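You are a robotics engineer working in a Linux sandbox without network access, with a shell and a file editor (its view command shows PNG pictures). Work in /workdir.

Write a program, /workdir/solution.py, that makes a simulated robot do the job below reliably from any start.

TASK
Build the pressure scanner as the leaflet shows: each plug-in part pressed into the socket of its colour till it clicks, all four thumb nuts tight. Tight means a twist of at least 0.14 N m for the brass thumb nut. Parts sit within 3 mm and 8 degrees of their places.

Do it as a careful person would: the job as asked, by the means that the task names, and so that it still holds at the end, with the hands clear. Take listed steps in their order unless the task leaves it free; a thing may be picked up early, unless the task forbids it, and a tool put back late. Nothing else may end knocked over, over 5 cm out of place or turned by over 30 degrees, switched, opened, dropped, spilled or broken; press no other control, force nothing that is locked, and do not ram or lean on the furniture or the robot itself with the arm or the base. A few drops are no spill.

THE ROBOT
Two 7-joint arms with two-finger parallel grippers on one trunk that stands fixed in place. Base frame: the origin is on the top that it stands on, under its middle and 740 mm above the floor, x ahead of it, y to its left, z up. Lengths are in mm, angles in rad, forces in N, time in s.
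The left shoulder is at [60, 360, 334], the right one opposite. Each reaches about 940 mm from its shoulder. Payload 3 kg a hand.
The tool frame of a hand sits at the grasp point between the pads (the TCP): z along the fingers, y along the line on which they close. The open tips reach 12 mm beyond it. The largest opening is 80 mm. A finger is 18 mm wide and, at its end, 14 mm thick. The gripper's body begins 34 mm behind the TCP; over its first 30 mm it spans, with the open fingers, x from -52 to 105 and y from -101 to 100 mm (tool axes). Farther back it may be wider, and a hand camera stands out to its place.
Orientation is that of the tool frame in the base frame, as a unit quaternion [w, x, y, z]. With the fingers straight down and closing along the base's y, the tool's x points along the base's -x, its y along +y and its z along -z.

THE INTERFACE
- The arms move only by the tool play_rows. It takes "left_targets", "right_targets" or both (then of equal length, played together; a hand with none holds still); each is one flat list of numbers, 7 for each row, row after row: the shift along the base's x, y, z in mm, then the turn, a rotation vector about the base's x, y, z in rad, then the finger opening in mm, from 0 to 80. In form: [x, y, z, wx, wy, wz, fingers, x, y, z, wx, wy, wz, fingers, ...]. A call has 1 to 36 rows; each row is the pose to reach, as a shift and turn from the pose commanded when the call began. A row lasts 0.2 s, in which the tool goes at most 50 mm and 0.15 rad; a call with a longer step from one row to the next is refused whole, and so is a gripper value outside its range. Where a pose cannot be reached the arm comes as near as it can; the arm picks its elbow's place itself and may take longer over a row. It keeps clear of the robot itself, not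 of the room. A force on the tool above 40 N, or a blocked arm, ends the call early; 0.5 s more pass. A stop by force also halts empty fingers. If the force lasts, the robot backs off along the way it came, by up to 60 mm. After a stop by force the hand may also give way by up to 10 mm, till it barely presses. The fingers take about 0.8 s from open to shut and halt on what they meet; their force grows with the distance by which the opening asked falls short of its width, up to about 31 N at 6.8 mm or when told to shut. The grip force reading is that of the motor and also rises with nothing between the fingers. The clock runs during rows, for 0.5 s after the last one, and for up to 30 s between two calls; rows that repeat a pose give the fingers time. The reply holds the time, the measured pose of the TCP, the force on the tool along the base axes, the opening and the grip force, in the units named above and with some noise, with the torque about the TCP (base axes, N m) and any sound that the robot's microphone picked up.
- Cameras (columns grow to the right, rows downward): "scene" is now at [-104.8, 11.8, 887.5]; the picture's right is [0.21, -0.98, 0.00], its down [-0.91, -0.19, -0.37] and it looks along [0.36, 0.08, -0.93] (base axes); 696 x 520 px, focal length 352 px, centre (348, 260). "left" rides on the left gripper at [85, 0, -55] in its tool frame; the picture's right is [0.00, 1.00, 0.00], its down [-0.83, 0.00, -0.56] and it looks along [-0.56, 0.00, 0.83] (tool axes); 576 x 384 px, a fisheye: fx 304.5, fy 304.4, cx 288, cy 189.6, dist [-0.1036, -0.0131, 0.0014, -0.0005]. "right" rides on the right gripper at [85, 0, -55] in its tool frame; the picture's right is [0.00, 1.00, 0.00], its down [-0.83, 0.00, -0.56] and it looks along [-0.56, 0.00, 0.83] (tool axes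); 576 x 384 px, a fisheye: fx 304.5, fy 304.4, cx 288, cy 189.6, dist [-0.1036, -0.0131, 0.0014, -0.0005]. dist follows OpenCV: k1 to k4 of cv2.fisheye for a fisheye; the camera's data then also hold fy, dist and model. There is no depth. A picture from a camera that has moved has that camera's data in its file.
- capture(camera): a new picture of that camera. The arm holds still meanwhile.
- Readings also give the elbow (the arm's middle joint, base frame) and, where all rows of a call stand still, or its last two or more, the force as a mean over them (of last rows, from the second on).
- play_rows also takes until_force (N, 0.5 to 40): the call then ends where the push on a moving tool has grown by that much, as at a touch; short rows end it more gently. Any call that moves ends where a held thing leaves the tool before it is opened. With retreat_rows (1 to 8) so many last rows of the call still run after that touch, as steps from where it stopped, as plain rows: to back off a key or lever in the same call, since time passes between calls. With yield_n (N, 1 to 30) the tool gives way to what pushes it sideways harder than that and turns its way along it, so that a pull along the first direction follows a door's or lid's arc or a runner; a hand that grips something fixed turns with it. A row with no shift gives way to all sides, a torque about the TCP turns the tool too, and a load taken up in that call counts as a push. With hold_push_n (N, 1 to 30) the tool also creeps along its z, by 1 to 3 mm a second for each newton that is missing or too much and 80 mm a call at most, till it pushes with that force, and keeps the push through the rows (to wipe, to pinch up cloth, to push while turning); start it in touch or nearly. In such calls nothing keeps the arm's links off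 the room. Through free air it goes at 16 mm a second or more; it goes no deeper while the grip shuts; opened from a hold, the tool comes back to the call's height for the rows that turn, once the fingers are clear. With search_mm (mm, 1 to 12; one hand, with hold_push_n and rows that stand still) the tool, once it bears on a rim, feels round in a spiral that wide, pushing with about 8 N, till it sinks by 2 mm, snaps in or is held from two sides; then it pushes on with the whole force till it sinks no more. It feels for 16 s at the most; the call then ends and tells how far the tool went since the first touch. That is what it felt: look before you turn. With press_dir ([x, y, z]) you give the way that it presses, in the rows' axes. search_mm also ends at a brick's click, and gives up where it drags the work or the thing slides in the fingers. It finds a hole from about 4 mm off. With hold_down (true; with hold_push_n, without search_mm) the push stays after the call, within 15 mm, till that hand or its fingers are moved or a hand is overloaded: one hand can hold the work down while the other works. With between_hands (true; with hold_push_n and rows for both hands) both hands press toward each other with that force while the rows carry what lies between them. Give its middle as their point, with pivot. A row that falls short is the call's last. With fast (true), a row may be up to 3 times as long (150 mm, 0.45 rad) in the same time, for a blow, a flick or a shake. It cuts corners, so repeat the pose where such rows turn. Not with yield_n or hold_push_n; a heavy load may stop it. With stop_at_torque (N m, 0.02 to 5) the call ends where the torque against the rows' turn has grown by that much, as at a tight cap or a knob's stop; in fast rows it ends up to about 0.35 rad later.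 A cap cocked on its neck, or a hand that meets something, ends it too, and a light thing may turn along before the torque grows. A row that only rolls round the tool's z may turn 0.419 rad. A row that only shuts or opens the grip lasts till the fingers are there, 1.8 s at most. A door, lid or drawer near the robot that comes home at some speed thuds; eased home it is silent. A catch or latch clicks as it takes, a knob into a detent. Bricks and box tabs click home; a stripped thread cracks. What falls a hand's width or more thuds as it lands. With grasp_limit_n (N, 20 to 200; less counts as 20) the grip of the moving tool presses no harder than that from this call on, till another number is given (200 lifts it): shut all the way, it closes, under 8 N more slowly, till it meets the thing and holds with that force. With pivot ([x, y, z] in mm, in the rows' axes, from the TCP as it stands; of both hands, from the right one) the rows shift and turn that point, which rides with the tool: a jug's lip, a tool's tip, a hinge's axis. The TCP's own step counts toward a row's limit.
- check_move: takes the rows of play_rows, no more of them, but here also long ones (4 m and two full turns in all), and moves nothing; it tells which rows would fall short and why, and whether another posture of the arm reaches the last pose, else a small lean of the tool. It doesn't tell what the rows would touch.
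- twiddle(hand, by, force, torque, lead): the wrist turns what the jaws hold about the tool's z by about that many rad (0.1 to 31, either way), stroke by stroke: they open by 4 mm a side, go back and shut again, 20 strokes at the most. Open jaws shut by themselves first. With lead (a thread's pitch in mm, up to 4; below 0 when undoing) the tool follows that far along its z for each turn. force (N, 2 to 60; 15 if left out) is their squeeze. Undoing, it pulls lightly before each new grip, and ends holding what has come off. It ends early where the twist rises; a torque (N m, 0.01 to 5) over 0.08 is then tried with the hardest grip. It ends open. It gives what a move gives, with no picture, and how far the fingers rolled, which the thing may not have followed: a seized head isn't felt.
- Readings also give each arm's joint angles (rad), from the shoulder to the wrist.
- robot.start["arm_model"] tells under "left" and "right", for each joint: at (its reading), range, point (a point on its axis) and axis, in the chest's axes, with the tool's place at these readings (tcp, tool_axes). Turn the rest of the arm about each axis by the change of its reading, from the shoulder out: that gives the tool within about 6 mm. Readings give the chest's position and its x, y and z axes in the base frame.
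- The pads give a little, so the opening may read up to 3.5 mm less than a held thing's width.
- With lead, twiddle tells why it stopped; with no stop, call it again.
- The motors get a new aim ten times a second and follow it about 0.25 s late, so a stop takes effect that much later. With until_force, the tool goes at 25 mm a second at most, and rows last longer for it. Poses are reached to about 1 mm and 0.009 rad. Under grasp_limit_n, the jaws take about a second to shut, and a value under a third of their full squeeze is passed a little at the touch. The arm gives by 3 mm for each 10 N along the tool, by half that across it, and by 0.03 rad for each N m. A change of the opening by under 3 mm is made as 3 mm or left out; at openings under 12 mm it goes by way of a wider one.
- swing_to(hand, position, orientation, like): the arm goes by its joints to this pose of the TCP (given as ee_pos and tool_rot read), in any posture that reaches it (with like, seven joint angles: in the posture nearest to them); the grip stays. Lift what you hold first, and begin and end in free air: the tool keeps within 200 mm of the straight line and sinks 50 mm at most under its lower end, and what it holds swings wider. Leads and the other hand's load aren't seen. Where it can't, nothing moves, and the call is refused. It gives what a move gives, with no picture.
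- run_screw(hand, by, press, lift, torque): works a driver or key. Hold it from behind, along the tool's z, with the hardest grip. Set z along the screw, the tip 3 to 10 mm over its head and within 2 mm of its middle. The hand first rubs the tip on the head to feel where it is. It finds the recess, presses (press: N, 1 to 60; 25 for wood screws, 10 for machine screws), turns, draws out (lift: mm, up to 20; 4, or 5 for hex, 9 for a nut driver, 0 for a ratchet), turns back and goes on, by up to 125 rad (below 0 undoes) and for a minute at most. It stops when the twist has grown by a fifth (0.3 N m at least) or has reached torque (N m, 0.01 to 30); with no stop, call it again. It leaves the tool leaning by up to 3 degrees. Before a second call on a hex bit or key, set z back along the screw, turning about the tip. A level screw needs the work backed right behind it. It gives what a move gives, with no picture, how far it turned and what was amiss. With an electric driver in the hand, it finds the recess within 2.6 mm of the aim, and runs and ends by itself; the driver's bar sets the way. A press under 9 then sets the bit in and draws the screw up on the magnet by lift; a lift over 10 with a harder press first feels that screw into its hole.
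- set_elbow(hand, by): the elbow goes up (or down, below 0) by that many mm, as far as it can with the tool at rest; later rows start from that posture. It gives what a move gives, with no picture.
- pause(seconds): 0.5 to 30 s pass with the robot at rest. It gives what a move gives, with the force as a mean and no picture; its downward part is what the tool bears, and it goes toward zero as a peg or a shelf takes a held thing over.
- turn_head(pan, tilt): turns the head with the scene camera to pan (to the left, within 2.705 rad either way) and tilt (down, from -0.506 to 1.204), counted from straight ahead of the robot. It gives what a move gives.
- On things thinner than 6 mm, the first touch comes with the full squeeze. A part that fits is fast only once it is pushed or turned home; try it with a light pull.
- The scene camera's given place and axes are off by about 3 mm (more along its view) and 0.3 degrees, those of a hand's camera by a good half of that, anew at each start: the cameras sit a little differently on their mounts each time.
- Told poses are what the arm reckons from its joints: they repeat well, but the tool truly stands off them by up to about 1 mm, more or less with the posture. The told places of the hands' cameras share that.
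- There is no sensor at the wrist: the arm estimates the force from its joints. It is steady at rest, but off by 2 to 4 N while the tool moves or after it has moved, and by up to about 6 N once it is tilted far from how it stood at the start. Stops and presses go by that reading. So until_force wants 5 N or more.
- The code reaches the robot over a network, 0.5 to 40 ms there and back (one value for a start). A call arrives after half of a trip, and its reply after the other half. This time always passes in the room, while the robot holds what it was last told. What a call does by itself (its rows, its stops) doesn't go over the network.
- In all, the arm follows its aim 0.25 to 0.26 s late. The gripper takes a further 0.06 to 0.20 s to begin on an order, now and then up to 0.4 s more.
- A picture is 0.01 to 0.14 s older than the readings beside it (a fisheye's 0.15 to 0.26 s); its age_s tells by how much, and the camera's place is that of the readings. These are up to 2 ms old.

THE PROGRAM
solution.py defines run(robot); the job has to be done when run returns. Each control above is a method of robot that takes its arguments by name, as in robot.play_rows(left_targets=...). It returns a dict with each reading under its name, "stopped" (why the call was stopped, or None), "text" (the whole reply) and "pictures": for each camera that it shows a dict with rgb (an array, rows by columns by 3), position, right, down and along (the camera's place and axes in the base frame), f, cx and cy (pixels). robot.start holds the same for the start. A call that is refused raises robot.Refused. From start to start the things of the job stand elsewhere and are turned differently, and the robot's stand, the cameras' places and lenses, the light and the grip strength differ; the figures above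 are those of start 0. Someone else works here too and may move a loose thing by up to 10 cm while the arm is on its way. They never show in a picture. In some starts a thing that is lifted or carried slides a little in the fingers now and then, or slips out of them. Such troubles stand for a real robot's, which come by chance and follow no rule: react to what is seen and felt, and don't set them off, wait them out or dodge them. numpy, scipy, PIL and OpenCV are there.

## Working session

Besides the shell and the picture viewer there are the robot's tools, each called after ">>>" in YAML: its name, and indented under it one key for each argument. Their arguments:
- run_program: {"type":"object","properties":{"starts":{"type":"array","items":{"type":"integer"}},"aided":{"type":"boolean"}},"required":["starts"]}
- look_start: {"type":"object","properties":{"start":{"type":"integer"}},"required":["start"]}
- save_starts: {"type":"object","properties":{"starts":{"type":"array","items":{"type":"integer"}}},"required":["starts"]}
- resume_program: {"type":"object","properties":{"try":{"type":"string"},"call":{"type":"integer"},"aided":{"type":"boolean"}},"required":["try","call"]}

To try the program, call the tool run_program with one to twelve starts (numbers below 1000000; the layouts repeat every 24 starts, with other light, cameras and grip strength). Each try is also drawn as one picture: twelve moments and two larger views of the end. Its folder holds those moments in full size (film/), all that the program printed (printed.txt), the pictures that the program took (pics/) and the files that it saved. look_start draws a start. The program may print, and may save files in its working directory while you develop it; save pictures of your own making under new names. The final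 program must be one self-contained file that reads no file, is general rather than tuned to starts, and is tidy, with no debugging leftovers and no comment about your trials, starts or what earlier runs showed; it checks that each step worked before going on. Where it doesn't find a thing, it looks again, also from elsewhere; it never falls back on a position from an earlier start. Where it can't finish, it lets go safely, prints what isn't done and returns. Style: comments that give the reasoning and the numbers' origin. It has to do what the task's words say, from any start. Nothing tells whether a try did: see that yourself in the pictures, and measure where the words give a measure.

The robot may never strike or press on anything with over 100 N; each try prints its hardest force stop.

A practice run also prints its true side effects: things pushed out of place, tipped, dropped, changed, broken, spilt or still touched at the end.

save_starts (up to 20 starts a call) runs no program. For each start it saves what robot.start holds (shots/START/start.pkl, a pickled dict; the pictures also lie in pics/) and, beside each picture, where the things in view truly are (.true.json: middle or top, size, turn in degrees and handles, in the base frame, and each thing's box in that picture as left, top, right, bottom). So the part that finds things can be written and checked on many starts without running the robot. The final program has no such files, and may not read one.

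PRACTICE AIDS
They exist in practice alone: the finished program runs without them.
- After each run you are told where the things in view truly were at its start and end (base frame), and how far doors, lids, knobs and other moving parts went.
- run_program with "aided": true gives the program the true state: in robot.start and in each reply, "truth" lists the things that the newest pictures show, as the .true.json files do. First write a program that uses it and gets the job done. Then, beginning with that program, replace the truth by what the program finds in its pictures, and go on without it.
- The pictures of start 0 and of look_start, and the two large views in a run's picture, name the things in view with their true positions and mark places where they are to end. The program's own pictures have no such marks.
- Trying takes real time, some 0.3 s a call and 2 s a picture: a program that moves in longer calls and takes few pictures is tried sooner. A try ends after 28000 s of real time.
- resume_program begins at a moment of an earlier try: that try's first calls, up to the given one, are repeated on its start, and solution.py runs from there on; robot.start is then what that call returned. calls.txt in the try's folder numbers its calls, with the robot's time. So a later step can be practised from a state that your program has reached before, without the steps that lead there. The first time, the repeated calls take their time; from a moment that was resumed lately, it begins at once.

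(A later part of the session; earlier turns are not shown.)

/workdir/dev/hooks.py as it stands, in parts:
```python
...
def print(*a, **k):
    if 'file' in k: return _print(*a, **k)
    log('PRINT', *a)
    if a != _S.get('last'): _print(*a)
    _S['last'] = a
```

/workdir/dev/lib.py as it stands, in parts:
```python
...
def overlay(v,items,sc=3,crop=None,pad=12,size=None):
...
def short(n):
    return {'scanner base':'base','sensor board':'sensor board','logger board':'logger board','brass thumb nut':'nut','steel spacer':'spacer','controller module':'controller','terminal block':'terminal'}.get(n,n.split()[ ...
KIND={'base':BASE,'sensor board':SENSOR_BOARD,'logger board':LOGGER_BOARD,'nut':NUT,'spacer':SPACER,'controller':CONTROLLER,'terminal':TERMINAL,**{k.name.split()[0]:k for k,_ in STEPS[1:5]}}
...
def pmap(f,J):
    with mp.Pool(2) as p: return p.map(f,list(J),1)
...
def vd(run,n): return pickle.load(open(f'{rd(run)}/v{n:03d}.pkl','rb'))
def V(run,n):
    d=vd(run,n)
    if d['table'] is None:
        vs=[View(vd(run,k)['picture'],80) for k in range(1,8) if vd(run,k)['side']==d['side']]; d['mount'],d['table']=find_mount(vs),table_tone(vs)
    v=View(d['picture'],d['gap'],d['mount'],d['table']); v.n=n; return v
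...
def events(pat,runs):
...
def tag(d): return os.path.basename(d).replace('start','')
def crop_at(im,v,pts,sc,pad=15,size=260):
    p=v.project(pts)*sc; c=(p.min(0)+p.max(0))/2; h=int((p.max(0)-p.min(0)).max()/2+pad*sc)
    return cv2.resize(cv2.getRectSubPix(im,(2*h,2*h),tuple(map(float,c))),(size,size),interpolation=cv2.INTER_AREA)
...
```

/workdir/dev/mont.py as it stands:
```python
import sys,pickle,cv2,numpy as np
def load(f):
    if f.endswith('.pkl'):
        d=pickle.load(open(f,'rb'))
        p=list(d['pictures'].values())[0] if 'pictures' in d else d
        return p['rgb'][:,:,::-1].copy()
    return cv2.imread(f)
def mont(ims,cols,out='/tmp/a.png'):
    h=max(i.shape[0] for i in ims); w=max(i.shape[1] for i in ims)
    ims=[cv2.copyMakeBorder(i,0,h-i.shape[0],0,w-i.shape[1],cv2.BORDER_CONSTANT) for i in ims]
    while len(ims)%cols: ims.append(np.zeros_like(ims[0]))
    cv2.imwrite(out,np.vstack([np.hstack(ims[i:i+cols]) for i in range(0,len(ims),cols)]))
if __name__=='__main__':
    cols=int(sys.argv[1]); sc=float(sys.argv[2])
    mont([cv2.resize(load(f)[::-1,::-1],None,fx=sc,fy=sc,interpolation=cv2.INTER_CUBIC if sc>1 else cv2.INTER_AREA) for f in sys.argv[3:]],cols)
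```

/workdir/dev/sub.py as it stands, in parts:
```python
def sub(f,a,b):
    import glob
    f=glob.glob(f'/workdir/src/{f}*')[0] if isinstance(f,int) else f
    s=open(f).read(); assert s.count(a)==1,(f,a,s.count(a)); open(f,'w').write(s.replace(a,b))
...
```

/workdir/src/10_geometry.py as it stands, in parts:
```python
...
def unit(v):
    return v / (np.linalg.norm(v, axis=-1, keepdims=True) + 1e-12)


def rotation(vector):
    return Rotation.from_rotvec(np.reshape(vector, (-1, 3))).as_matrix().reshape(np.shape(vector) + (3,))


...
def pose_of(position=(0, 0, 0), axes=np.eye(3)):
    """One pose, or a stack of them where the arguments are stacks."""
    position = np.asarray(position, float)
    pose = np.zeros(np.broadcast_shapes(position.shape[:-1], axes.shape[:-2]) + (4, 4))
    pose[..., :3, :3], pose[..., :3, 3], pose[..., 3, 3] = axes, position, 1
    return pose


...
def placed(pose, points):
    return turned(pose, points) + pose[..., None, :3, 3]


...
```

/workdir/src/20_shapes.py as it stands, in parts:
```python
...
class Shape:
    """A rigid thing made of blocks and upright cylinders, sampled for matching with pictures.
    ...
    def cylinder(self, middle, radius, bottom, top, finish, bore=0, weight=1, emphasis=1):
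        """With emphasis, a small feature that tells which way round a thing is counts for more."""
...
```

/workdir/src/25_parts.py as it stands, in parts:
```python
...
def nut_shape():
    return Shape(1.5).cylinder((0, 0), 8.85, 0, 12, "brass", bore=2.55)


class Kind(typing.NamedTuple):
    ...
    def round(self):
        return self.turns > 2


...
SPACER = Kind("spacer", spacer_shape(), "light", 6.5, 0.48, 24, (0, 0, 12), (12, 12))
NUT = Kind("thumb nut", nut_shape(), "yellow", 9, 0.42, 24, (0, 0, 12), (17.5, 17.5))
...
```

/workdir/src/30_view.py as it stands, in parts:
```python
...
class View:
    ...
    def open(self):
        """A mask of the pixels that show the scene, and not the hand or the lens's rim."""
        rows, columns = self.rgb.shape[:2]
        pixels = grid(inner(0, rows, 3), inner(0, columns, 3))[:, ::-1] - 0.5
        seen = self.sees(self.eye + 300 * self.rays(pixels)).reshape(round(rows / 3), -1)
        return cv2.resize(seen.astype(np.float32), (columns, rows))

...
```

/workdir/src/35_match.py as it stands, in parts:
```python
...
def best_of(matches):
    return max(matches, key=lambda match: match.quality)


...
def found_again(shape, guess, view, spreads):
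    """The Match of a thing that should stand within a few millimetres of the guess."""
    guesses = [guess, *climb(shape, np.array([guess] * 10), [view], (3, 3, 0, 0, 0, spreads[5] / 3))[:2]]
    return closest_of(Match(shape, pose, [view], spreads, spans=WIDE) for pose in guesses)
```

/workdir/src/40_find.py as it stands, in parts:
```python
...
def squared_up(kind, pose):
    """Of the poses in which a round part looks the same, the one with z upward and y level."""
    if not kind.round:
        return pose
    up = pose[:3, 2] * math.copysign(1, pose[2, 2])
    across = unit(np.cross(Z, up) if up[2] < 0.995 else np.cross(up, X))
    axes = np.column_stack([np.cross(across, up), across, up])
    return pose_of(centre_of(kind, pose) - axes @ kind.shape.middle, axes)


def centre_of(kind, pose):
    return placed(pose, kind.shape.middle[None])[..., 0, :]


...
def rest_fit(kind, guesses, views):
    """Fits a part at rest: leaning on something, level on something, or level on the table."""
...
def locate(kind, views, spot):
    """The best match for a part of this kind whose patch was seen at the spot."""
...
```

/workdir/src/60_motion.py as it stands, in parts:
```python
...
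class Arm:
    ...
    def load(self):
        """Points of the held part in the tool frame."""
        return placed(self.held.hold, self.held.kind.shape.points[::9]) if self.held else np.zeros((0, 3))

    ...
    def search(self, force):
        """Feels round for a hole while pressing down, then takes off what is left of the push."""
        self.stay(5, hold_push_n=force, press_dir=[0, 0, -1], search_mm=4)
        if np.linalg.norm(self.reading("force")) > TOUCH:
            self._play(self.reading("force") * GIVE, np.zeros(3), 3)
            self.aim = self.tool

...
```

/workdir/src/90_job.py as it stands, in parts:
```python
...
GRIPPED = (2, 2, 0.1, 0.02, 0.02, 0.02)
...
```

```bash
cd /workdir; cat dev/hooks.py dev/lib.py dev/mk.sh dev/sub.py dev/lg dev/t_grasp.py; ls runs | tail -30; nproc; df -h . | tail -1
```

```text
# ---- development hooks
import pickle, traceback
np.set_printoptions(precision=1, suppress=True, linewidth=200)
_L = open('log.txt', 'w'); _S = {'n': 0, 'calls': 0, 'job': None}
def log(*a):
    j = _S['job']; print(f"{j.link.readings['time'] if j else 0:6.1f} c{_S['calls']}", *a, file=_L, flush=True)
def fp(P): return f"{P[:3,3]} yaw {math.degrees(yaw_of(P)):.0f} tilt {math.degrees(math.acos(np.clip(P[2,2],-1,1))):.1f}"
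def wrap(owner, name, after=None, before=None):
    f = globals()[name] if owner is None else getattr(owner, name)
    def g(*a, **k):
        if before: before(*a, **k)
        try: r = f(*a, **k)
        except Exception as e:
            if not getattr(e, 'logged', 0): e.logged = 1; log('!!', name, type(e).__name__, str(e)[:200])
            raise
        if after: after(r, *a, **k)
        return r
    globals().__setitem__(name, g) if owner is None else setattr(owner, name, g)
def _call(r, link, control, **k):
    _S['calls'] += 1; R = link.readings; side = k.get('hand') or ('left' if 'left_targets' in k else 'right')
    o = {a: b for a, b in k.items() if a in ('until_force', 'hold_push_n', 'search_mm', 'stop_at_torque')}
    log('   .', control[:5], side[0], np.array(R[side + '_ee_pos']), 'F', np.array(R[side + '_force']), 'gap', R[side + '_finger_gap'], o or '', r and 'STOP ' + str(r)[:110] or '', R.get('heard') and 'HEARD ' + str(R['heard']) or '')
wrap(Link, 'call', _call)
_vi = View.__init__
def _init(self, picture, gap, *a): _vi(self, picture, gap, *a); self.raw = picture, gap
View.__init__ = _init
def _look(v, arm):
    _S['calls'] += 1; _S['n'] += 1; v.n = _S['n']; j = _S['job']
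    pickle.dump(dict(picture=v.raw[0], gap=v.raw[1], side=arm.side, mount=arm.mount, table=arm.table, truth=_S.get('truth'), done=len(STEPS)-len(j.to_do), joints={a.side: a.joints for a in j.space.arms},
                     things={k: p for k, (s, p) in j.space.things.items()}, hold=arm.held and arm.held.hold), open(f'v{v.n:03d}.pkl', 'wb'))
    log('  view', v.n, arm.side, v.eye)
wrap(Arm, 'look', _look)
wrap(Job, '__init__', lambda r, j, robot: _S.update(job=j))
wrap(None, 'rest_fit', lambda m, k, g, vs: log('  fit', k.name, [v.n for v in vs], f'q{m.quality:.2f} e{m.edges:.2f} c{m.colours:.2f}', fp(m.pose), _err(k, m.pose)))
def _err(k, P):
    t = _true(k, P); return f"ERR {centre_of(k, P) - t['centre']} tilt {t['tilt']}" if t else ''
wrap(None, 'choose_grasp', lambda r, *a: log('GRASP', r[1].side, f'cost {r[0].cost:.1f} square {r[0].square} lay {r[0].pitch:.2f} open {r[0].opening}', fp(a[2].pose @ inverse(r[0].hold)), 'room', a[0].arm_clearance(r[1], r[2][None])))
wrap(Job, 'install', before=lambda j, k, p: log('STEP', len(STEPS) - len(j.to_do), k.name, p))
_M = []
def _q(m): return f'f{m.fit:.2f} e{m.edges:.2f} c{m.colours:.2f}'
def _best(ms): return max(ms, key=lambda m: m.fit)
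def _matched(r, m, shape, guess, views, spreads, *a, **k):
    import sys; f = sys._getframe(2); fn = f.f_code.co_qualname
    if fn == 'Job.see_hold': _M.clear()
    _M.append(m); j = _S['job']
    if fn.startswith('Job.see_hold') and len(_M) == 7: _hold(views[0], j)
    if fn == 'Job.shows_fitted': log('  seated', _q(m), fp(inverse(guess) @ m.pose))
    del _M[:-8]
wrap(Match, '__init__', _matched)
wrap(None, 'found_again', lambda b, s, g, v, sp: log('  work', _q(b), fp(b.pose), _err(BASE, b.pose)) if sp is LEVEL else log('  hover', _q(b), (b.pose - g)[:3, 3], _err(_S['job'].to_do[0][0], b.pose)))
wrap(Job, 'see_work')
def _true(kind, pose):
    c = centre_of(kind, pose); T = [t for t in _S.get('truth') or [] if kind.name.split()[0] in t['name']]
    return min(T, key=lambda t: np.linalg.norm(t['centre'] - c)) if T else None
def _hold(v, j):
    k, h = j.arm.held.kind, j.arm.held.hold
    def d(m): P = inverse(v.tool) @ m.pose; return f"{_q(m)} {(P @ np.append(k.pinch,1) - h @ np.append(k.pinch,1))[:3]} {np.degrees(turn_between(h, P))[1]:.0f}"
    t = _true(k, v.tool @ h)
    log('  hold', d(_M[0]), '| slid', d(_best(_M[1:])), t and f"TRUE {(t['centre'] - centre_of(k, v.tool @ h)) @ v.tool[:3, :3]} tilt {t['tilt']}")
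wrap(Job, 'see_hold')
wrap(Job, 'insert', lambda r, j, k, t, d: log('  INSERTED off', j.arm.tool[:3, 3] - t[:3, 3]), lambda j, k, t, d: log('  insert at', fp(t)))
for _n in ('pick', 'lay_down', 'fit', 'tighten', 'check_fitted', 'line_up'): wrap(Job, _n)
def _nut(j):
    t = _true(NUT, shifted(j.arm.tool, -6 * Z)); return t and (t['centre'], t['yaw'])
wrap(Job, 'is_tight', lambda r, j: _S.setdefault('tw', []).append(f"{j.wound:.0f}:{'T' if r else '-'}F{j.arm.reading('finger_force'):.0f}"))
wrap(Job, 'tighten', lambda r, j, p: log('  TIGHT', *_S.pop('tw'), (_true(NUT, j.seat(p)) or {}).get('centre')))
wrap(Job, 'see_grip', lambda r, j: log('  grip', j.arm.gap, j.arm.reading('finger_force'), _q(_best(_M[-3:])), (j.arm.held.hold - _S['h'])[:3, 3]), lambda j: _S.update(h=j.arm.held.hold))
def _state(r, j, *a):
    pickle.dump(dict(left=len(j.to_do) - 1, base=j.lookout.base_pose), open('state.pkl', 'wb')); log('DONE', a[0].name)
wrap(Job, 'add_to_work', _state)
_run = run
SKIP = 0
def run(robot):
    cap = robot.capture
    class R:
        def __getattr__(self, n): return getattr(robot, n)
        def capture(self, **k):
            r = cap(**k); _S['truth'] = r.get('truth'); return r
    if SKIP:
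        def skip(r, j, robot):
            j.space.things['base'] = BASE.shape, pose_of([2000, 0, 0])
            for _ in range(SKIP): j.add_to_work(*j.to_do.pop(0))
        wrap(Job, '__init__', skip)
    try: _run(R())
    except Exception: log(traceback.format_exc()); raise
    log('END')
_print = print
def print(*a, **k):
    if 'file' in k: return _print(*a, **k)
    log('PRINT', *a)
    if a != _S.get('last'): _print(*a)
    _S['last'] = a
import os; os.environ["OPENBLAS_NUM_THREADS"]=os.environ["OMP_NUM_THREADS"]="1"
import sys,glob,pickle,json,os
sys.path.insert(0,'/workdir/dev')
from mont import mont
for _f in sorted(glob.glob('/workdir/src/*.py')): exec(compile(open(_f).read(),_f,'exec'))
np.set_printoptions(precision=2,suppress=True,linewidth=170)
def pic(f):
    d=pickle.load(open(f,'rb')); return list(d['pictures'].values())[0]
def overlay(v,items,sc=3,crop=None,pad=12,size=None):
    pts=[v.outline(s,p)[1] for s,p in items]
    allp=np.vstack(pts) if pts else np.zeros((0,2))
    H,W=v.rgb.shape[:2]
    if crop is None or not len(allp): x0,y0,x1,y1=0,0,W,H
    else:
        c=(allp.min(0)+allp.max(0))/2; h=(allp.max(0)-allp.min(0))/2+pad
        if size: h[:]=h.max()
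        x0,y0=np.maximum(c-h,0).astype(int); x1,y1=np.minimum(c+h,[W,H]).astype(int)
    if size: sc=size/max(x1-x0,y1-y0)
    im=cv2.resize(np.clip(v.rgb[y0:y1,x0:x1,::-1],0,255).astype(np.uint8),None,fx=sc,fy=sc,interpolation=cv2.INTER_CUBIC)
    for k,P in enumerate(pts):
        for x,y in P: cv2.circle(im,(int(((x-x0+.5)*sc-.5)*16),int(((y-y0+.5)*sc-.5)*16)),14,[(255,0,255),(255,255,0),(0,255,255)][k%3],-1,cv2.LINE_AA,4)
    return im
RUNS={int(d.split('start')[1]):d for d in sorted(glob.glob('/workdir/runs/02[1-3]_start*')) if os.path.exists(d+'/truth.pkl')}
_m={}
def raw(f):
    r=pickle.load(open(f,'rb')); side=list(r['pictures'])[0]; return r,side
def mounts(d):
    if d not in _m:
        if not os.path.exists(d+'/mounts.pk'):
            rs=[raw(f) for f in sorted(glob.glob(d+'/survey*.pkl'))]
            vs={s:[View(r['pictures'][s],80) for r,k in rs if k==s] for s in('left','right')}
            pickle.dump({s:(find_mount(v),table_tone(v)) for s,v in vs.items()},open(d+'/mounts.pk','wb'))
        _m[d]=pickle.load(open(d+'/mounts.pk','rb'))
    return _m[d]
def view(f):
    r,side=raw(f); return View(r['pictures'][side],r['gap'],*mounts(os.path.dirname(f))[side])
def truth_of(d):
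    out=[]
    for f in sorted(glob.glob(d+'/survey*.pkl')):
        for t in raw(f)[0]['truth']:
            if not any(t['name']==u['name'] and np.linalg.norm(np.subtract(t['centre'],u['centre']))<5 for u in out): out.append(t)
    return out
def short(n):
    return {'scanner base':'base','sensor board':'sensor board','logger board':'logger board','brass thumb nut':'nut','steel spacer':'spacer','controller module':'controller','terminal block':'terminal'}.get(n,n.split()[0])
KIND={'base':BASE,'sensor board':SENSOR_BOARD,'logger board':LOGGER_BOARD,'nut':NUT,'spacer':SPACER,'controller':CONTROLLER,'terminal':TERMINAL,**{k.name.split()[0]:k for k,_ in STEPS[1:5]}}
import multiprocessing as mp
cv2.setNumThreads(1)
def pmap(f,J):
    with mp.Pool(2) as p: return p.map(f,list(J),1)
def rd(run): return run if os.path.isdir(run) else sorted(glob.glob(f'/workdir/runs/{run}'.replace('_','_start')))[-1]
def vd(run,n): return pickle.load(open(f'{rd(run)}/v{n:03d}.pkl','rb'))
def V(run,n):
    d=vd(run,n)
    if d['table'] is None:
        vs=[View(vd(run,k)['picture'],80) for k in range(1,8) if vd(run,k)['side']==d['side']]; d['mount'],d['table']=find_mount(vs),table_tone(vs)
    v=View(d['picture'],d['gap'],d['mount'],d['table']); v.n=n; return v
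def job_at(run,n):
    """The job's state at view n."""
    d=vd(run,n); st=pickle.load(open('/workdir/shots/0/start.pkl','rb'))
    class R: start=st
    j=Job(R)
    for a in j.space.arms:
        q=st[a.side+'_joint angles']=d['joints'][a.side]; T=a.chain.links(q)[-1]; st[a.side+'_ee_pos']=T[:3,3]; st[a.side+'_tool_rot']=np.roll(Rotation.from_matrix(T[:3,:3]).as_quat(),1); a.aim=a.tool
    st[d['side']+'_finger_gap']=d['gap']; j.arm=[a for a in j.space.arms if a.side==d['side']][0]
    it=iter([V(run,k) for k in range(1,8)]); la=j.lookout.look_at; j.lookout.look_at=lambda *a,**k: next(it)
    for a in j.space.arms: a.table=0
    j.lookout.survey(); j.lookout.look_at=la
    for _ in range(d.get('done',0)): j.add_to_work(*j.to_do.pop(0))
    for k in list(j.space.things):
        if k in d['things']: j.space.things[k]=j.space.things[k][0],d['things'][k]
        elif d['things']: del j.space.things[k]
    return j
def parts_of_clearance(self,arm,joints,others=PARKED):
    balls, radii, inner_links = arm.chain.balls(joints), BALLS[:, 4], BALLS[:, 0] < 2
    hand = placed(arm.chain.links(joints)[:, -1], hand_points(OPEN / 2)[::-3]); chain = self.other(arm).chain
    other = np.vstack([chain.balls(others), placed(chain.links(others)[-1], -70 * Z[None])]), np.append(radii, 125)
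    outer = balls[:, ~inner_links]
    for n,r in dict(things=self.distance(outer)-radii[~inner_links],floor=outer[..., 2] - CLUTTER - radii[~inner_links],bb=body_distance(outer, .85) - radii[~inner_links],hb=body_distance(hand, FOOT_SCALE),bo=ball_distance(balls, *other) - radii - BERTH,ho=ball_distance(hand, *other) - BERTH,hs=ball_distance(hand, balls[:, inner_links], radii[inner_links]) - BERTH,ht=self.distance(hand)).items(): print(n,r.min(1).round(0),r.argmin(1))
import re
def vn(run,c):
    return [int(m.group(2)) for m in re.finditer(r' c(\d+) +view (\d+)',open(rd(run)+'/log.txt').read()) if int(m.group(1))<=c][-1]
def kind_at(run,n): return STEPS[vd(run,n)['done']][0]
def vote_img(v,shape,pose,sc=1.4,verbose=True):
    im=cv2.resize(np.clip(v.rgb[...,::-1],0,255).astype(np.uint8),None,fx=sc,fy=sc,interpolation=cv2.INTER_CUBIC)
    up=shape.faces[:,3:6]@pose[2,:3]>.55; sh=np.where(up,shape.faces[:,8],shape.faces[:,9]).astype(int)
    ar=shape.areas_seen(((v.eye_in(pose)-shape.middle)@DIRECTIONS.T).argmax()); px=v.project(placed(pose,shape.faces[:,:3])); op=sample(v.open,px)*v.within(px)
    p2=px.copy(); p2[:,1]+=384*sh; vo=sample(v.votes,p2); ok=(ar>0)&(op>.5)
    for (x,y),w in zip(px[ok],vo[ok]): cv2.circle(im,(int((x+.5)*sc),int((y+.5)*sc)),1,(255,255,0) if w>0 else (255,0,255),-1)
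    if verbose: print({list(SHADES)[k]:(int(ar[ok&(sh==k)].sum()),round(float(np.average(vo[ok&(sh==k)],weights=ar[ok&(sh==k)])),2)) for k in np.unique(sh[ok])})
    return im
def events(pat,runs):
    out=[]
    for d in sorted(sum((glob.glob(f'/workdir/runs/{r}_*') for r in runs),[])):
        n=0
        for l in open(d+'/log.txt'):
            m=re.search(r' view (\d+)',l)
            if m: n=int(m.group(1))
            elif re.search(pat,l): out.append((d,n,l.strip()))
    return out
def tag(d): return os.path.basename(d).replace('start','')
def crop_at(im,v,pts,sc,pad=15,size=260):
    p=v.project(pts)*sc; c=(p.min(0)+p.max(0))/2; h=int((p.max(0)-p.min(0)).max()/2+pad*sc)
    return cv2.resize(cv2.getRectSubPix(im,(2*h,2*h),tuple(map(float,c))),(size,size),interpolation=cv2.INTER_AREA)
def label(im,t): cv2.putText(im,t,(3,14),0,.45,(255,255,255),1,cv2.LINE_AA); return im
@functools.lru_cache(None)
def work(n):
    return BASE.shape if n==0 else work(n-1).joined(STEPS[n-1][0].shape,STEPS[n-1][1])
cd /workdir; cat src/*.py dev/hooks.py > solution.py; for l in "$@"; do echo "$l" >> solution.py; done; python3 -c "import solution" && rm -f log.txt
def sub(f,a,b):
    import glob
    f=glob.glob(f'/workdir/src/{f}*')[0] if isinstance(f,int) else f
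    s=open(f).read(); assert s.count(a)==1,(f,a,s.count(a)); open(f,'w').write(s.replace(a,b))
def between(f,a,b,new):
    """Replaces from the start of a up to the start of b (or the end)."""
    import glob
    f=glob.glob(f'/workdir/src/{f}*')[0] if isinstance(f,int) else f
    s=open(f).read(); assert s.count(a)==1,(f,a,s.count(a)); i=s.index(a); k=s.index(b,i+1) if b else len(s); open(f,'w').write(s[:i]+new+s[k:])
#!/usr/bin/env python3
# lg RUN [from_call to_call] [-a all calls] [-g regex]
import sys,re,glob
a=sys.argv[1:]; al='-a' in a; a=[x for x in a if x!='-a']; g=None
if '-g' in a: i=a.index('-g'); g=a[i+1]; del a[i:i+2]
ds=sorted(glob.glob('/workdir/runs/'+(a[0].replace('_','_start') if '_' in a[0] else a[0]+'_*')),key=lambda d:int(d.split('start')[1])); lo,hi=(int(a[1]),int(a[2])) if len(a)>2 else (0,1e9)
for d in ds:
  for l in open(d+'/log.txt'):
    m=re.match(r'\s*[\d.]+ c(\d+) (.*)',l)
    if not m:
        if not g: print(l.rstrip())
        continue
    c,t=int(m.group(1)),m.group(2)
    if not lo<=c<=hi: continue
    if g:
        if not re.search(g,t): continue
    elif not al and (t.startswith('  view') or t.startswith('PRINT') or (t.startswith('   .') and 'STOP' not in t and 'HEARD' not in t)): continue
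    t=re.sub(r'stopped in row \d+ \(\w+ hand\): ','',t).replace('the force on the tool changed by as much as was asked','touch').replace("{'until_force': 6}",'uf'); t=re.sub(r'; the commanded po.*?(?= HEARD|$)','',t)
    print((d.split('start')[1]+':' if len(ds)>1 else '')+f'c{c}',re.sub(r'\[ ','[',re.sub(' +',' ',t)).strip()[:190])
exec(open('/workdir/dev/lib.py').read())
def space_of(s):
    st=pickle.load(open(f'/workdir/shots/{s}/start.pkl','rb'))
    class R: start=st
    st['left_joint angles']=st['right_joint angles']=PARKED
    j=Job(R); j.space.things=dict(zip(['leaflet','base','sensor board','logger board'],zip([LEAFLET,BASE.shape,SENSOR_BOARD.shape,LOGGER_BOARD.shape],pickle.load(open(RUNS[s]+'/things.pk','rb')))))
    return j
def job(a):
    s,f=a; vs=[view(g) for g in sorted(glob.glob(f[:-5]+'?.pkl'))]; n=os.path.basename(f); big=n[:4] in('sens','logg'); c=vs[0].eye+(230 if big else 190)*vs[0].pose[:3,2]
    t=min(raw(f)[0]['truth'],key=lambda t:np.linalg.norm(t['centre']-c)); k=KIND[short(t['name'])]
    m=locate(k,vs,np.array(t['centre'])); j=space_of(s); t0=time.time(); place=[p for kk,p in STEPS if kk.name==k.name][0]
    try: g,arm,q=choose_grasp(j.space,k,m,j.seat(place))
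    except Setback as e: print(s,k.name,t['centre'],e); return
    T=m.pose@inverse(g.hold); cl=Clutter(vs,[(k.shape,m.pose),*j.space.things_but('room')]).cost(hands_at(T[None],g.opening))[0]
    o=''
    if not g.square:
        j.lookout.overview=[view(f) for f in sorted(glob.glob(RUNS[s]+'/survey*.pkl'))]; arm.held=g; j.link.readings[arm.side+'_ee_pos']=T[:3,3]
        ts,cs=layings(j.lookout,arm); cs=cs+j.space.reach(arm,ts)[1]; P=ts[cs.argmin()]@g.hold; o=f'lay at {P[:3,3].round()} tilt {np.degrees(np.arccos(min(P[2,2],1))):.0f} low {placed(P,k.shape.points)[:,2].min():.1f} c{cs.min():.1f}'
    if g.cost>0 or cl>0: print(s,k.name,t['centre'],t['tilt'],arm.side,f'cost {g.cost:.1f} sq {g.square} lay {g.pitch:.2f} lean {np.degrees(np.arccos(-T[2,2])):.0f} z {T[2,3]:.0f} clutter {cl:.1f} room {j.space.arm_clearance(arm,q[None])[0]:.0f} {time.time()-t0:.1f}s',o,flush=True)
pmap(job,[(s,f) for s,d in RUNS.items() for f in sorted(glob.glob(d+'/*_a.pkl')) if os.path.basename(f)[:4] not in('scan',)])
028_start13
028_start19
028_start4
028_start5
029_start0
030_start0
031_start11
031_start14
031_start18
031_start2
031_start20
031_start22
031_start23
031_start6
031_start7
031_start8
032_start0
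033_start0
034_start11
034_start18
034_start2
034_start20
034_start23
034_start7
035_start10
035_start15
035_start2
035_start22
035_start3
035_start9
2
/dev/vda        252G  5.4G   76G   7% /
```

```bash
cd /workdir; cat > /tmp/t.py <<'E'
exec(open('/workdir/dev/lib.py').read())
for s in range(24):
    T=[]
    for f in glob.glob(f'shots/{s}/pics/*.true.json'):
        j=json.load(open(f)); j=j if isinstance(j,list) else j.get('things',j)
        for t in j:
            if not any(t['name']==u['name'] and np.linalg.norm(np.subtract(t.get('centre',[0]*3),u.get('centre',[0]*3)))<3 for u in T): T.append(t)
    if s==0: print(T[0],[t['name'] for t in T])
    P=[t for t in T if short(t['name']) in KIND]
    print(s,len(P),[(short(t['name']),t['tilt']) for t in P if t.get('tilt',0)>3])
E
python3 /tmp/t.py; dev/lg 035_3 560 700 | head -40
```

```text
{'name': 'scanner base', 'centre': [299.0, -36.0, 28.0], 'size': [150.0, 104.0, 55.0], 'yaw': -89.0, 'tilt': 0, 'foot_top_z': [0.0, 55.0], 'box': [366, 223, 425, 270]} ['scanner base', 'sensor board', 'logger board', 'steel spacer', 'steel spacer', 'steel spacer', 'red pressure sensor', 'yellow pressure sensor', 'blue pressure sensor', 'white pressure sensor', 'controller module', 'terminal block', 'brass thumb nut', 'brass thumb nut', 'brass thumb nut', 'brass thumb nut']
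0 16 [('logger board', 6)]
1 15 []
2 16 [('sensor board', 6), ('red', 90), ('terminal', 90)]
3 16 [('sensor board', 9), ('logger board', 10)]
4 16 [('sensor board', 9), ('logger board', 6)]
5 16 [('sensor board', 6)]
6 16 [('spacer', 90)]
7 16 [('sensor board', 9)]
8 16 [('sensor board', 10), ('spacer', 90)]
9 16 [('sensor board', 9)]
10 16 [('sensor board', 10)]
11 14 [('blue', 90), ('white', 90)]
12 16 []
13 16 []
14 16 [('logger board', 14), ('terminal', 90)]
15 16 [('sensor board', 7)]
16 14 [('logger board', 8)]
17 16 [('sensor board', 7)]
18 16 [('logger board', 17), ('white', 90)]
19 16 []
20 16 [('sensor board', 7)]
21 16 [('sensor board', 7), ('logger board', 6)]
22 16 [('red', 90), ('blue', 45), ('controller', 14)]
23 13 [('sensor board', 8), ('red', 90)]
c607 seated f0.48 e0.65 c0.48 [1. 0.6 -1.5] yaw 0 tilt 1.3
c607 TIGHT 33:-F27 38:TF28 [252.0, -137.0, 51.0]
c607 DONE thumb nut
c607 STEP 13 thumb nut [-62. -8. 49.5]
c612 fit thumb nut [114, 115] q0.75 e0.82 c0.93 [317.7 -454.2 0. ] yaw -0 tilt 0.0 ERR [-0.3 -0.2 0. ] tilt 0
c612 GRASP right cost 6.9 square False lay 0.45 open 25.5 [320.2 -454.8 17.4] yaw 165 tilt 154.2 room [42.9]
c615 hover f0.56 e0.61 c0.81 [0.4 0. -0. ] ERR [0.2 -0.1 0. ] tilt 0
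c619 grip 16.1 34.6 f0.44 e0.47 c0.88 [-1.3 -0.3 0.3]
c621 . swing r [386.3 -484.4 69.3] F [0.6 -1. 0.7] gap 0.0 STOP stopped (right hand): the held thing left the tool
c621 !! lay_down Setback the arm was stopped on its way
c621 STEP 13 thumb nut [-62. -8. 49.5]
c627 fit thumb nut [119, 120] q0.52 e0.61 c0.85 [355.3 -458.5 -0. ] yaw 0 tilt 0.0 ERR [0.3 0.5 -0. ] tilt 180
c627 GRASP right cost 0.0 square True lay 0.00 open 25.5 [355.3 -458.5 18. ] yaw 150 tilt 180.0 room [39.9]
c632 hover f0.38 e0.45 c0.70 [-0.7 0.4 -0. ] ERR [-0.4 1. -0. ] tilt 180
c636 grip 16.4 35.1 f0.42 e0.48 c0.74 [-1.5 -0.2 0. ]
c641 hold f0.42 e0.52 c0.63 [0.2 0.1 -0. ] -0 | slid f0.43 e0.52 c0.63 [0.1 0.1 0.1] -0 TRUE [1.8 -0.5 0.4] tilt 180
c641 work f0.38 e0.52 c0.45 [294.5 -77.1 1.2] yaw -159 tilt 0.2 ERR [-1.4 0.9 0.2] tilt 0
c642 insert at [349.3 -48.7 67.2] yaw -84 tilt 180.0
c644 . play_ r [349.2 -49.2 73.3] F [0.5 -1.4 0.5] gap 16.4 {'until_force': 8} STOP touch
c645 . play_ r [350.3 -48.2 62.9] F [0.8 -0.9 1.4] gap 16.4 {'hold_push_n': 8, 'search_mm': 4} STOP it sank and bears again, or is held from two sides
c646 INSERTED off [0.9 0.6 -4.3]
c649 seated f0.27 e0.42 c0.28 [-0.2 0.3 -2.1] yaw 0 tilt 0.5
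c649 !! check_fitted Setback the thumb nut is not seen in its place
c649 STEP 13 thumb nut [-62. -8. 49.5]
c651 work f0.43 e0.55 c0.53 [294.7 -77.2 0.5] yaw -159 tilt 0.1 ERR [-1.2 0.8 -0.5] tilt 0
c651 seated f0.21 e0.34 c0.22 [-0.1 0.3 -1. ] yaw -0 tilt 0.6
c653 work f0.41 e0.55 c0.50 [294.6 -77.3 0.7] yaw -159 tilt 0.1 ERR [-1.3 0.6 -0.3] tilt 0
c653 seated f0.14 e0.26 c0.06 [0.1 -0.4 2.5] yaw -0 tilt 0.5
c657 fit thumb nut [127, 128] q0.24 e0.39 c0.61 [348. -51.5 46.3] yaw 79 tilt 80.9 ERR [-0.8 2.3 -3.7] tilt 180
c657 fit thumb nut [127, 128] q0.22 e0.38 c0.57 [345.5 -50.8 50.7] yaw 38 tilt 90.0 ERR [0.3 0.9 -0.3] tilt 180
c661 !! install Setback there is no room for the hand
c661 STEP 13 thumb nut [-62. -8. 49.5]
c665 !! install Setback there is no room for the hand
c665 STEP 13 thumb nut [-62. -8. 49.5]
c669 !! install Setback there is no room for the hand
c669 STEP 13 thumb nut [-62. -8. 49.5]
c673 !! install Setback there is no room for the hand
c673 STEP 13 thumb nut [-62. -8. 49.5]
c677 !! install Setback there is no room for the hand
c677 STEP 13 thumb nut [-62. -8. 49.5]
```

```bash
cd /workdir; cat > /tmp/e.py <<'E'
exec(open('/workdir/dev/sub.py').read())
sub(25,'''    return Shape(1.5).cylinder((0, 0), 8.85, 0, 12, "brass", bore=2.55)''',
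'''    collar = Shape(1.5).cylinder((0, 0), 6, 0, 3.6, "brass", bore=2.55)
    return collar.cylinder((0, 0), 8.85, 3.6, 12, "brass", bore=2.55)''')
sub(40,'''    """Of the poses in which a round part looks the same, the one with z upward and y level."""''','''    """Of the poses in which a round part looks the same, the one with z most upward and y level."""''')
sub(40,'''    up = pose[:3, 2] * math.copysign(1, pose[2, 2])
    across = unit(np.cross(Z, up) if up[2] < 0.995 else np.cross(up, X))''','''    up = pose[:3, 2] * (-1 if kind is SPACER and pose[2, 2] < 0 else 1)
    across = unit(np.cross(Z, up) if abs(up[2]) < 0.995 else np.cross(up, X))''')
E
python3 /tmp/e.py; cat > /tmp/t.py <<'E'
exec(open('/workdir/dev/lib.py').read())
E=[e for e in events(r'fit thumb nut',['034','035','031']) ]
def job(e):
    d,n,l=e; ns=eval(re.search(r'\[\d+, \d+\]',l).group(0)); vs=[V(d,k) for k in ns]
    p=np.array([float(x) for x in re.search(r'c-?[\d.]+ \[([^\]]*)\] yaw',l).group(1).split()])+6*Z
    T=[t for t in vd(d,n)['truth'] if 'nut' in t['name']]
    t=min(T,key=lambda t:np.linalg.norm(t['centre']-p)) if T else dict(centre=0*Z,tilt=-1)
    m=locate(NUT,vs,p+4*Z)
    f=rest_fit(NUT,[m.pose@pose_of(h*Z,rotation(math.pi*X)) for h in (12,15.6)],vs)
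    tl=lambda m:round(np.degrees(np.arccos(np.clip(m.pose[2,2],-1,1))))
    b=best_of([m,f]); o=f if b is m else m
    return f"{tag(d)} {ns} true {t['tilt']} z{t['centre'][2]:.0f} | best {tl(b)} q{b.quality:.2f} err {(centre_of(NUT,b.pose)-t['centre']).round(1)} | other {tl(o)} q{o.quality:.2f} z{centre_of(NUT,o.pose)[2]:.1f}"
print('\n'.join(pmap(job,E)))
E
python3 /tmp/t.py
```

```text
multiprocessing.pool.RemoteTraceback: 
"""
Traceback (most recent call last):
  File "/tmp/t.py", line 4, in job
    d,n,l=e; ns=eval(re.search(r'\[\d+, \d+\]',l).group(0)); vs=[V(d,k) for k in ns]
                     ^^^^^^^^^^^^^^^^^^^^^^^^^^^^^^^^^^
AttributeError: 'NoneType' object has no attribute 'group'
"""

The above exception was the direct cause of the following exception:

Traceback (most recent call last):
  File "/tmp/t.py", line 13, in <module>
    print('\n'.join(pmap(job,E)))
                    ~~~~^^^^^^^
  File "<string>", line 49, in pmap
AttributeError: 'NoneType' object has no attribute 'group'
```

```bash
cd /workdir; sed -i "s/events(r'fit thumb nut'/events(r'fit thumb nut .[0-9]+, [0-9]+. q'/" /tmp/t.py; python3 /tmp/t.py
```

```text
031_14 [86, 87] true 0 z6 | best 0 q0.84 err [ 0.9  0.6 -0. ] | other 180 q0.41 z6.0
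031_14 [94, 95] true 0 z6 | best 0 q0.88 err [1.4 0.6 0. ] | other 180 q0.48 z10.4
031_14 [102, 103] true 0 z6 | best 0 q0.80 err [-1.1  1.5 -0. ] | other 180 q0.42 z6.0
031_14 [111, 112] true 0 z51 | best 0 q0.86 err [-210.7  122.2  -45. ] | other 180 q0.45 z6.0
031_6 [113, 114] true 0 z6 | best 0 q0.74 err [0.2 2.4 0. ] | other 180 q0.39 z11.3
031_6 [121, 122] true 0 z6 | best 0 q0.78 err [0.3 2.  0. ] | other 180 q0.41 z11.1
031_6 [129, 130] true 0 z6 | best 0 q0.74 err [0.6 2.1 0. ] | other 180 q0.38 z10.0
031_6 [138, 139] true 0 z51 | best 0 q0.80 err [ -11.7 -322.8  -45. ] | other 180 q0.15 z6.0
031_8 [98, 99] true 0 z6 | best 0 q0.87 err [-0.5  0.2 -0. ] | other 180 q0.44 z6.0
031_8 [111, 112] true 0 z6 | best 0 q0.85 err [-0.9  1.6 -0. ] | other 180 q0.46 z6.0
031_8 [122, 123] true 0 z6 | best 0 q0.80 err [-0.5  1.2 -0. ] | other 180 q0.44 z6.0
031_8 [133, 134] true 0 z51 | best 0 q0.83 err [  46.7 -374.1  -45. ] | other 180 q0.41 z6.0
034_11 [181, 182] true 0 z6 | best 0 q0.87 err [-0.1 -1.7  0. ] | other 180 q0.45 z9.8
034_11 [189, 190] true 0 z51 | best 0 q0.85 err [ 90.6  96.2 -45. ] | other 180 q0.44 z10.4
034_11 [197, 198] true 0 z6 | best 0 q0.85 err [ 0.8 -0.2 -0. ] | other 180 q0.41 z6.0
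034_11 [205, 206] true 0 z6 | best 0 q0.81 err [ 1.9  0.7 -0. ] | other 180 q0.43 z6.0
034_18 [92, 93] true 0 z6 | best 0 q0.86 err [ 0.   1.8 -0. ] | other 180 q0.16 z6.0
034_18 [101, 102] true 0 z6 | best 0 q0.76 err [0.  0.6 0. ] | other 180 q0.40 z10.5
034_18 [106, 107] true 0 z6 | best 0 q0.86 err [1.6 1.1 0. ] | other 180 q0.45 z10.3
034_18 [114, 115] true 0 z51 | best 0 q0.76 err [ -29.9 -314.   -45. ] | other 180 q0.17 z6.0
034_18 [123, 124] true 0 z6 | best 0 q0.75 err [0.9 0.5 0. ] | other 180 q0.15 z6.0
034_18 [125, 126] true 0 z6 | best 0 q0.87 err [0.7 0.3 0. ] | other 180 q0.44 z6.0
034_18 [130, 131] true 0 z6 | best 0 q0.87 err [0.7 1.6 0. ] | other 180 q0.46 z10.1
034_20 [92, 93] true 0 z6 | best 0 q0.82 err [ 1.1  0.8 -0. ] | other 180 q0.42 z6.0
034_20 [100, 101] true 0 z6 | best 0 q0.80 err [ 0.4 -0.5  0. ] | other 180 q0.38 z6.0
034_20 [105, 106] true 0 z6 | best 0 q0.82 err [ 0.9 -0.2  0. ] | other 180 q0.44 z10.1
034_20 [113, 114] true 0 z51 | best 0 q0.84 err [ 96.2  44.6 -45. ] | other 180 q0.41 z6.0
034_20 [121, 122] true 0 z6 | best 0 q0.82 err [0.1 0.7 0. ] | other 180 q0.44 z10.0
034_23 [112, 113] true 0 z6 | best 0 q0.82 err [-0.6  1.5  0. ] | other 180 q0.44 z10.2
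034_23 [121, 122] true 0 z6 | best 0 q0.80 err [-0.7  1.6 -0. ] | other 180 q0.43 z6.0
034_23 [126, 127] true 0 z6 | best 0 q0.80 err [0.2 0.8 0. ] | other 180 q0.43 z10.1
034_23 [134, 135] true 0 z6 | best 0 q0.82 err [0.2 1.2 0. ] | other 180 q0.44 z9.9
034_23 [142, 143] true 0 z6 | best 0 q0.79 err [-0.7  1.4  0. ] | other 180 q0.42 z9.8
034_7 [96, 97] true 0 z6 | best 0 q0.80 err [-105.1 -163.3    0. ] | other 180 q0.42 z10.1
034_7 [104, 105] true 0 z6 | best 0 q0.82 err [ 0.6 -0.7  0. ] | other 180 q0.44 z11.1
034_7 [112, 113] true 0 z6 | best 0 q0.83 err [ 0.  -0.1  0. ] | other 180 q0.44 z10.9
034_7 [121, 122] true 0 z6 | best 0 q0.77 err [ 0.1 -0.2  0. ] | other 180 q0.40 z11.6
035_2 [103, 104] true 0 z6 | best 0 q0.78 err [ 1.4 -0.4  0. ] | other 180 q0.41 z10.3
035_2 [112, 113] true 0 z6 | best 0 q0.79 err [-1.3  1.6 -0. ] | other 180 q0.42 z6.0
035_2 [120, 121] true 0 z51 | best 0 q0.84 err [ 91.2  55.5 -45. ] | other 180 q0.45 z6.0
035_2 [128, 129] true 0 z6 | best 0 q0.85 err [-1.5  1.  -0. ] | other 180 q0.50 z6.0
035_2 [133, 134] true 0 z6 | best 0 q0.86 err [-1.8  0.4 -0. ] | other 180 q0.45 z6.0
035_3 [85, 86] true 0 z6 | best 0 q0.73 err [ 0.5 -1.6  0. ] | other 180 q0.37 z10.3
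035_3 [93, 94] true 0 z6 | best 0 q0.70 err [-0.5  0.5 -0. ] | other 180 q0.16 z6.0
035_3 [98, 99] true 0 z6 | best 0 q0.79 err [-1.2  1.8  0. ] | other 180 q0.43 z11.5
035_3 [106, 107] true 0 z51 | best 0 q0.73 err [  29.9 -172.3  -45. ] | other 180 q0.37 z10.2
035_3 [114, 115] true 0 z6 | best 0 q0.80 err [-0.3 -0.2  0. ] | other 180 q0.44 z10.5
035_3 [119, 120] true 180 z6 | best 0 q0.58 err [-0.6  0.7 -0. ] | other 180 q0.56 z6.0
035_3 [127, 128] true 180 z51 | best 57 q0.34 err [-0.6  0.2  1.9] | other 115 q0.30 z54.1
035_3 [127, 128] true 180 z51 | best 57 q0.33 err [-0.7  0.3  1.2] | other 115 q0.31 z53.8
```

```bash
cd /workdir; cat > /tmp/t2.py <<'E'
exec(open('/workdir/dev/lib.py').read())
vs=[V('035_3',k) for k in (119,120)]
m=locate(NUT,vs,np.array([355,-459,10]))
f=rest_fit(NUT,[m.pose@pose_of(h*Z,rotation(math.pi*X)) for h in (12,15.6)],vs)
ims=[]
for x in (m,f): print(x.edges,x.colours,x.pose[:3,3])
vs+=[V('035_3',121),V('035_3',122)]
P=placed(m.pose,NUT.shape.points)
for v in vs: ims.append(crop_at(overlay(v,[],4),v,P,4,size=300))
for x in (m,f):
  for v in vs: ims.append(crop_at(overlay(v,[(NUT.shape,x.pose)],4),v,P,4,size=300))
mont(ims,4)
E
python3 /tmp/t2.py
```

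```text
0.6504875914880205 0.8945767835857572 [ 354.42 -458.33   -0.01]
0.591710025570306 0.9413457622932896 [ 355.16 -458.49   12.  ]
```

View /tmp/a.png

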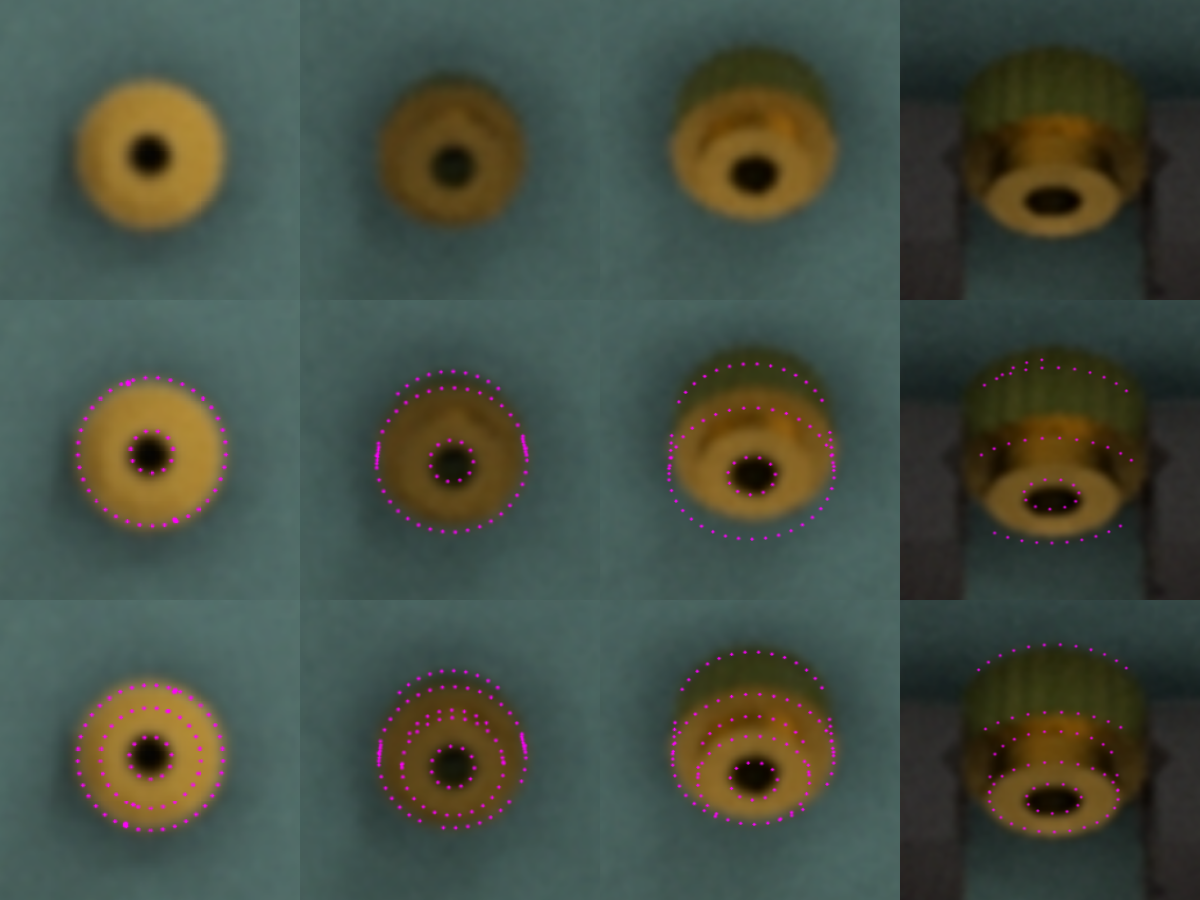

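```bash
cd /workdir; cat > /tmp/e.py <<'E'
exec(open('/workdir/dev/sub.py').read())
sub(25,'''3.6, "brass", bore=2.55)
''','''3.6, "brass", bore=2.55, weight=0.3)
''')
E
python3 /tmp/e.py; cat >> /tmp/t.py <<'E'
E
python3 - <<'E'
s=open('/tmp/t.py').read()
s=s.replace('''    return f"{tag(d)} {ns} true''','''    hv=V(d,n+1); hs=[found_again(NUT.shape,P,hv,GRIPPED).fit for P in (b.pose,b.pose@pose_of(12*Z,rotation(math.pi*X)))]
    return f"{tag(d)} {ns} true {t['tilt']} best {tl(b)} q{b.quality:.2f} other {o.quality:.2f} hover {np.round(hs,2)}"
    return f"{tag(d)} {ns} true''')
open('/tmp/t.py','w').write(s)
E
python3 /tmp/t.py | awk '{print $1,$5,$7,$8,$10,$12,$13}' | column -c 200
```

```text
bash: column: command not found
```

```bash
cd /workdir; python3 /tmp/t.py | awk '{print $1,$5,$7,$8,$10,$12,$13}' | paste - - - 
```

```text
031_14 0 0 q0.84 0.55 [0.79 0.44]	031_14 0 0 q0.88 0.64 [0.8 0.45]	031_14 0 0 q0.80 0.56 [0.8 0.5]
031_14 0 0 q0.86 0.59 [0.82 0.49]	031_6 0 0 q0.74 0.53 [0.78 0.41]	031_6 0 0 q0.77 0.55 [0.78 0.42]
031_6 0 0 q0.74 0.48 [0.8 0.44]	031_6 0 0 q0.80 0.56 [0.81 0.51]	031_8 0 0 q0.87 0.58 [0.78 0.53]
031_8 0 0 q0.85 0.61 [0.81 0.5	031_8 0 0 q0.80 0.58 [0.79 0.51]	031_8 0 0 q0.83 0.55 [0.82 0.47]
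034_11 0 0 q0.87 0.56 [0.82 0.49]	034_11 0 0 q0.85 0.59 [0.8 0.45]	034_11 0 0 q0.85 0.55 [0.81 0.47]
034_11 0 0 q0.81 0.57 [0.81 0.47]	034_18 0 0 q0.86 0.55 [0.79 0.43]	034_18 0 0 q0.76 0.53 [0.81 0.45]
034_18 0 0 q0.86 0.60 [0.81 0.46]	034_18 0 0 q0.77 0.57 [0.8 0.53]	034_18 0 0 q0.76 0.50 [0.92 0.69]
034_18 0 0 q0.87 0.58 [0.78 0.4	034_18 0 0 q0.87 0.61 [0.81 0.45]	034_20 0 0 q0.82 0.56 [0.8 0.43]
034_20 0 0 q0.80 0.53 [0.76 0.34]	034_20 0 0 q0.82 0.58 [0.8 0.45]	034_20 0 0 q0.84 0.60 [0.82 0.45]
034_20 0 0 q0.82 0.54 [0.76 0.49]	034_23 0 0 q0.82 0.58 [0.8 0.44]	034_23 0 0 q0.80 0.57 [0.73 0.38]
034_23 0 0 q0.81 0.51 [0.78 0.44]	034_23 0 0 q0.82 0.55 [0.78 0.45]	034_23 0 0 q0.79 0.52 [0.82 0.45]
034_7 0 0 q0.80 0.52 [0.81 0.43]	034_7 0 0 q0.82 0.58 [0.78 0.4	034_7 0 0 q0.83 0.60 [0.78 0.42]
034_7 0 0 q0.77 0.53 [0.77 0.39]	035_2 0 0 q0.78 0.54 [0.83 0.48]	035_2 0 0 q0.79 0.56 [0.81 0.48]
035_2 0 0 q0.84 0.59 [0.77 0.49]	035_2 0 0 q0.84 0.66 [0.79 0.42]	035_2 0 0 q0.86 0.59 [0.79 0.52]
035_3 0 0 q0.73 0.50 [0.78 0.44]	035_3 0 0 q0.70 0.41 [0.73 0.38]	035_3 0 0 q0.79 0.56 [0.75 0.44]
035_3 0 0 q0.72 0.42 [0.76 0.4	035_3 0 0 q0.80 0.59 [0.68 0.48]	035_3 180 180 q0.64 0.58 [0.73 0.41]
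035_3 180 90 q0.29 0.24 [0. 0.]	035_3 180 57 q0.33 0.33 [0. 0.]	
```

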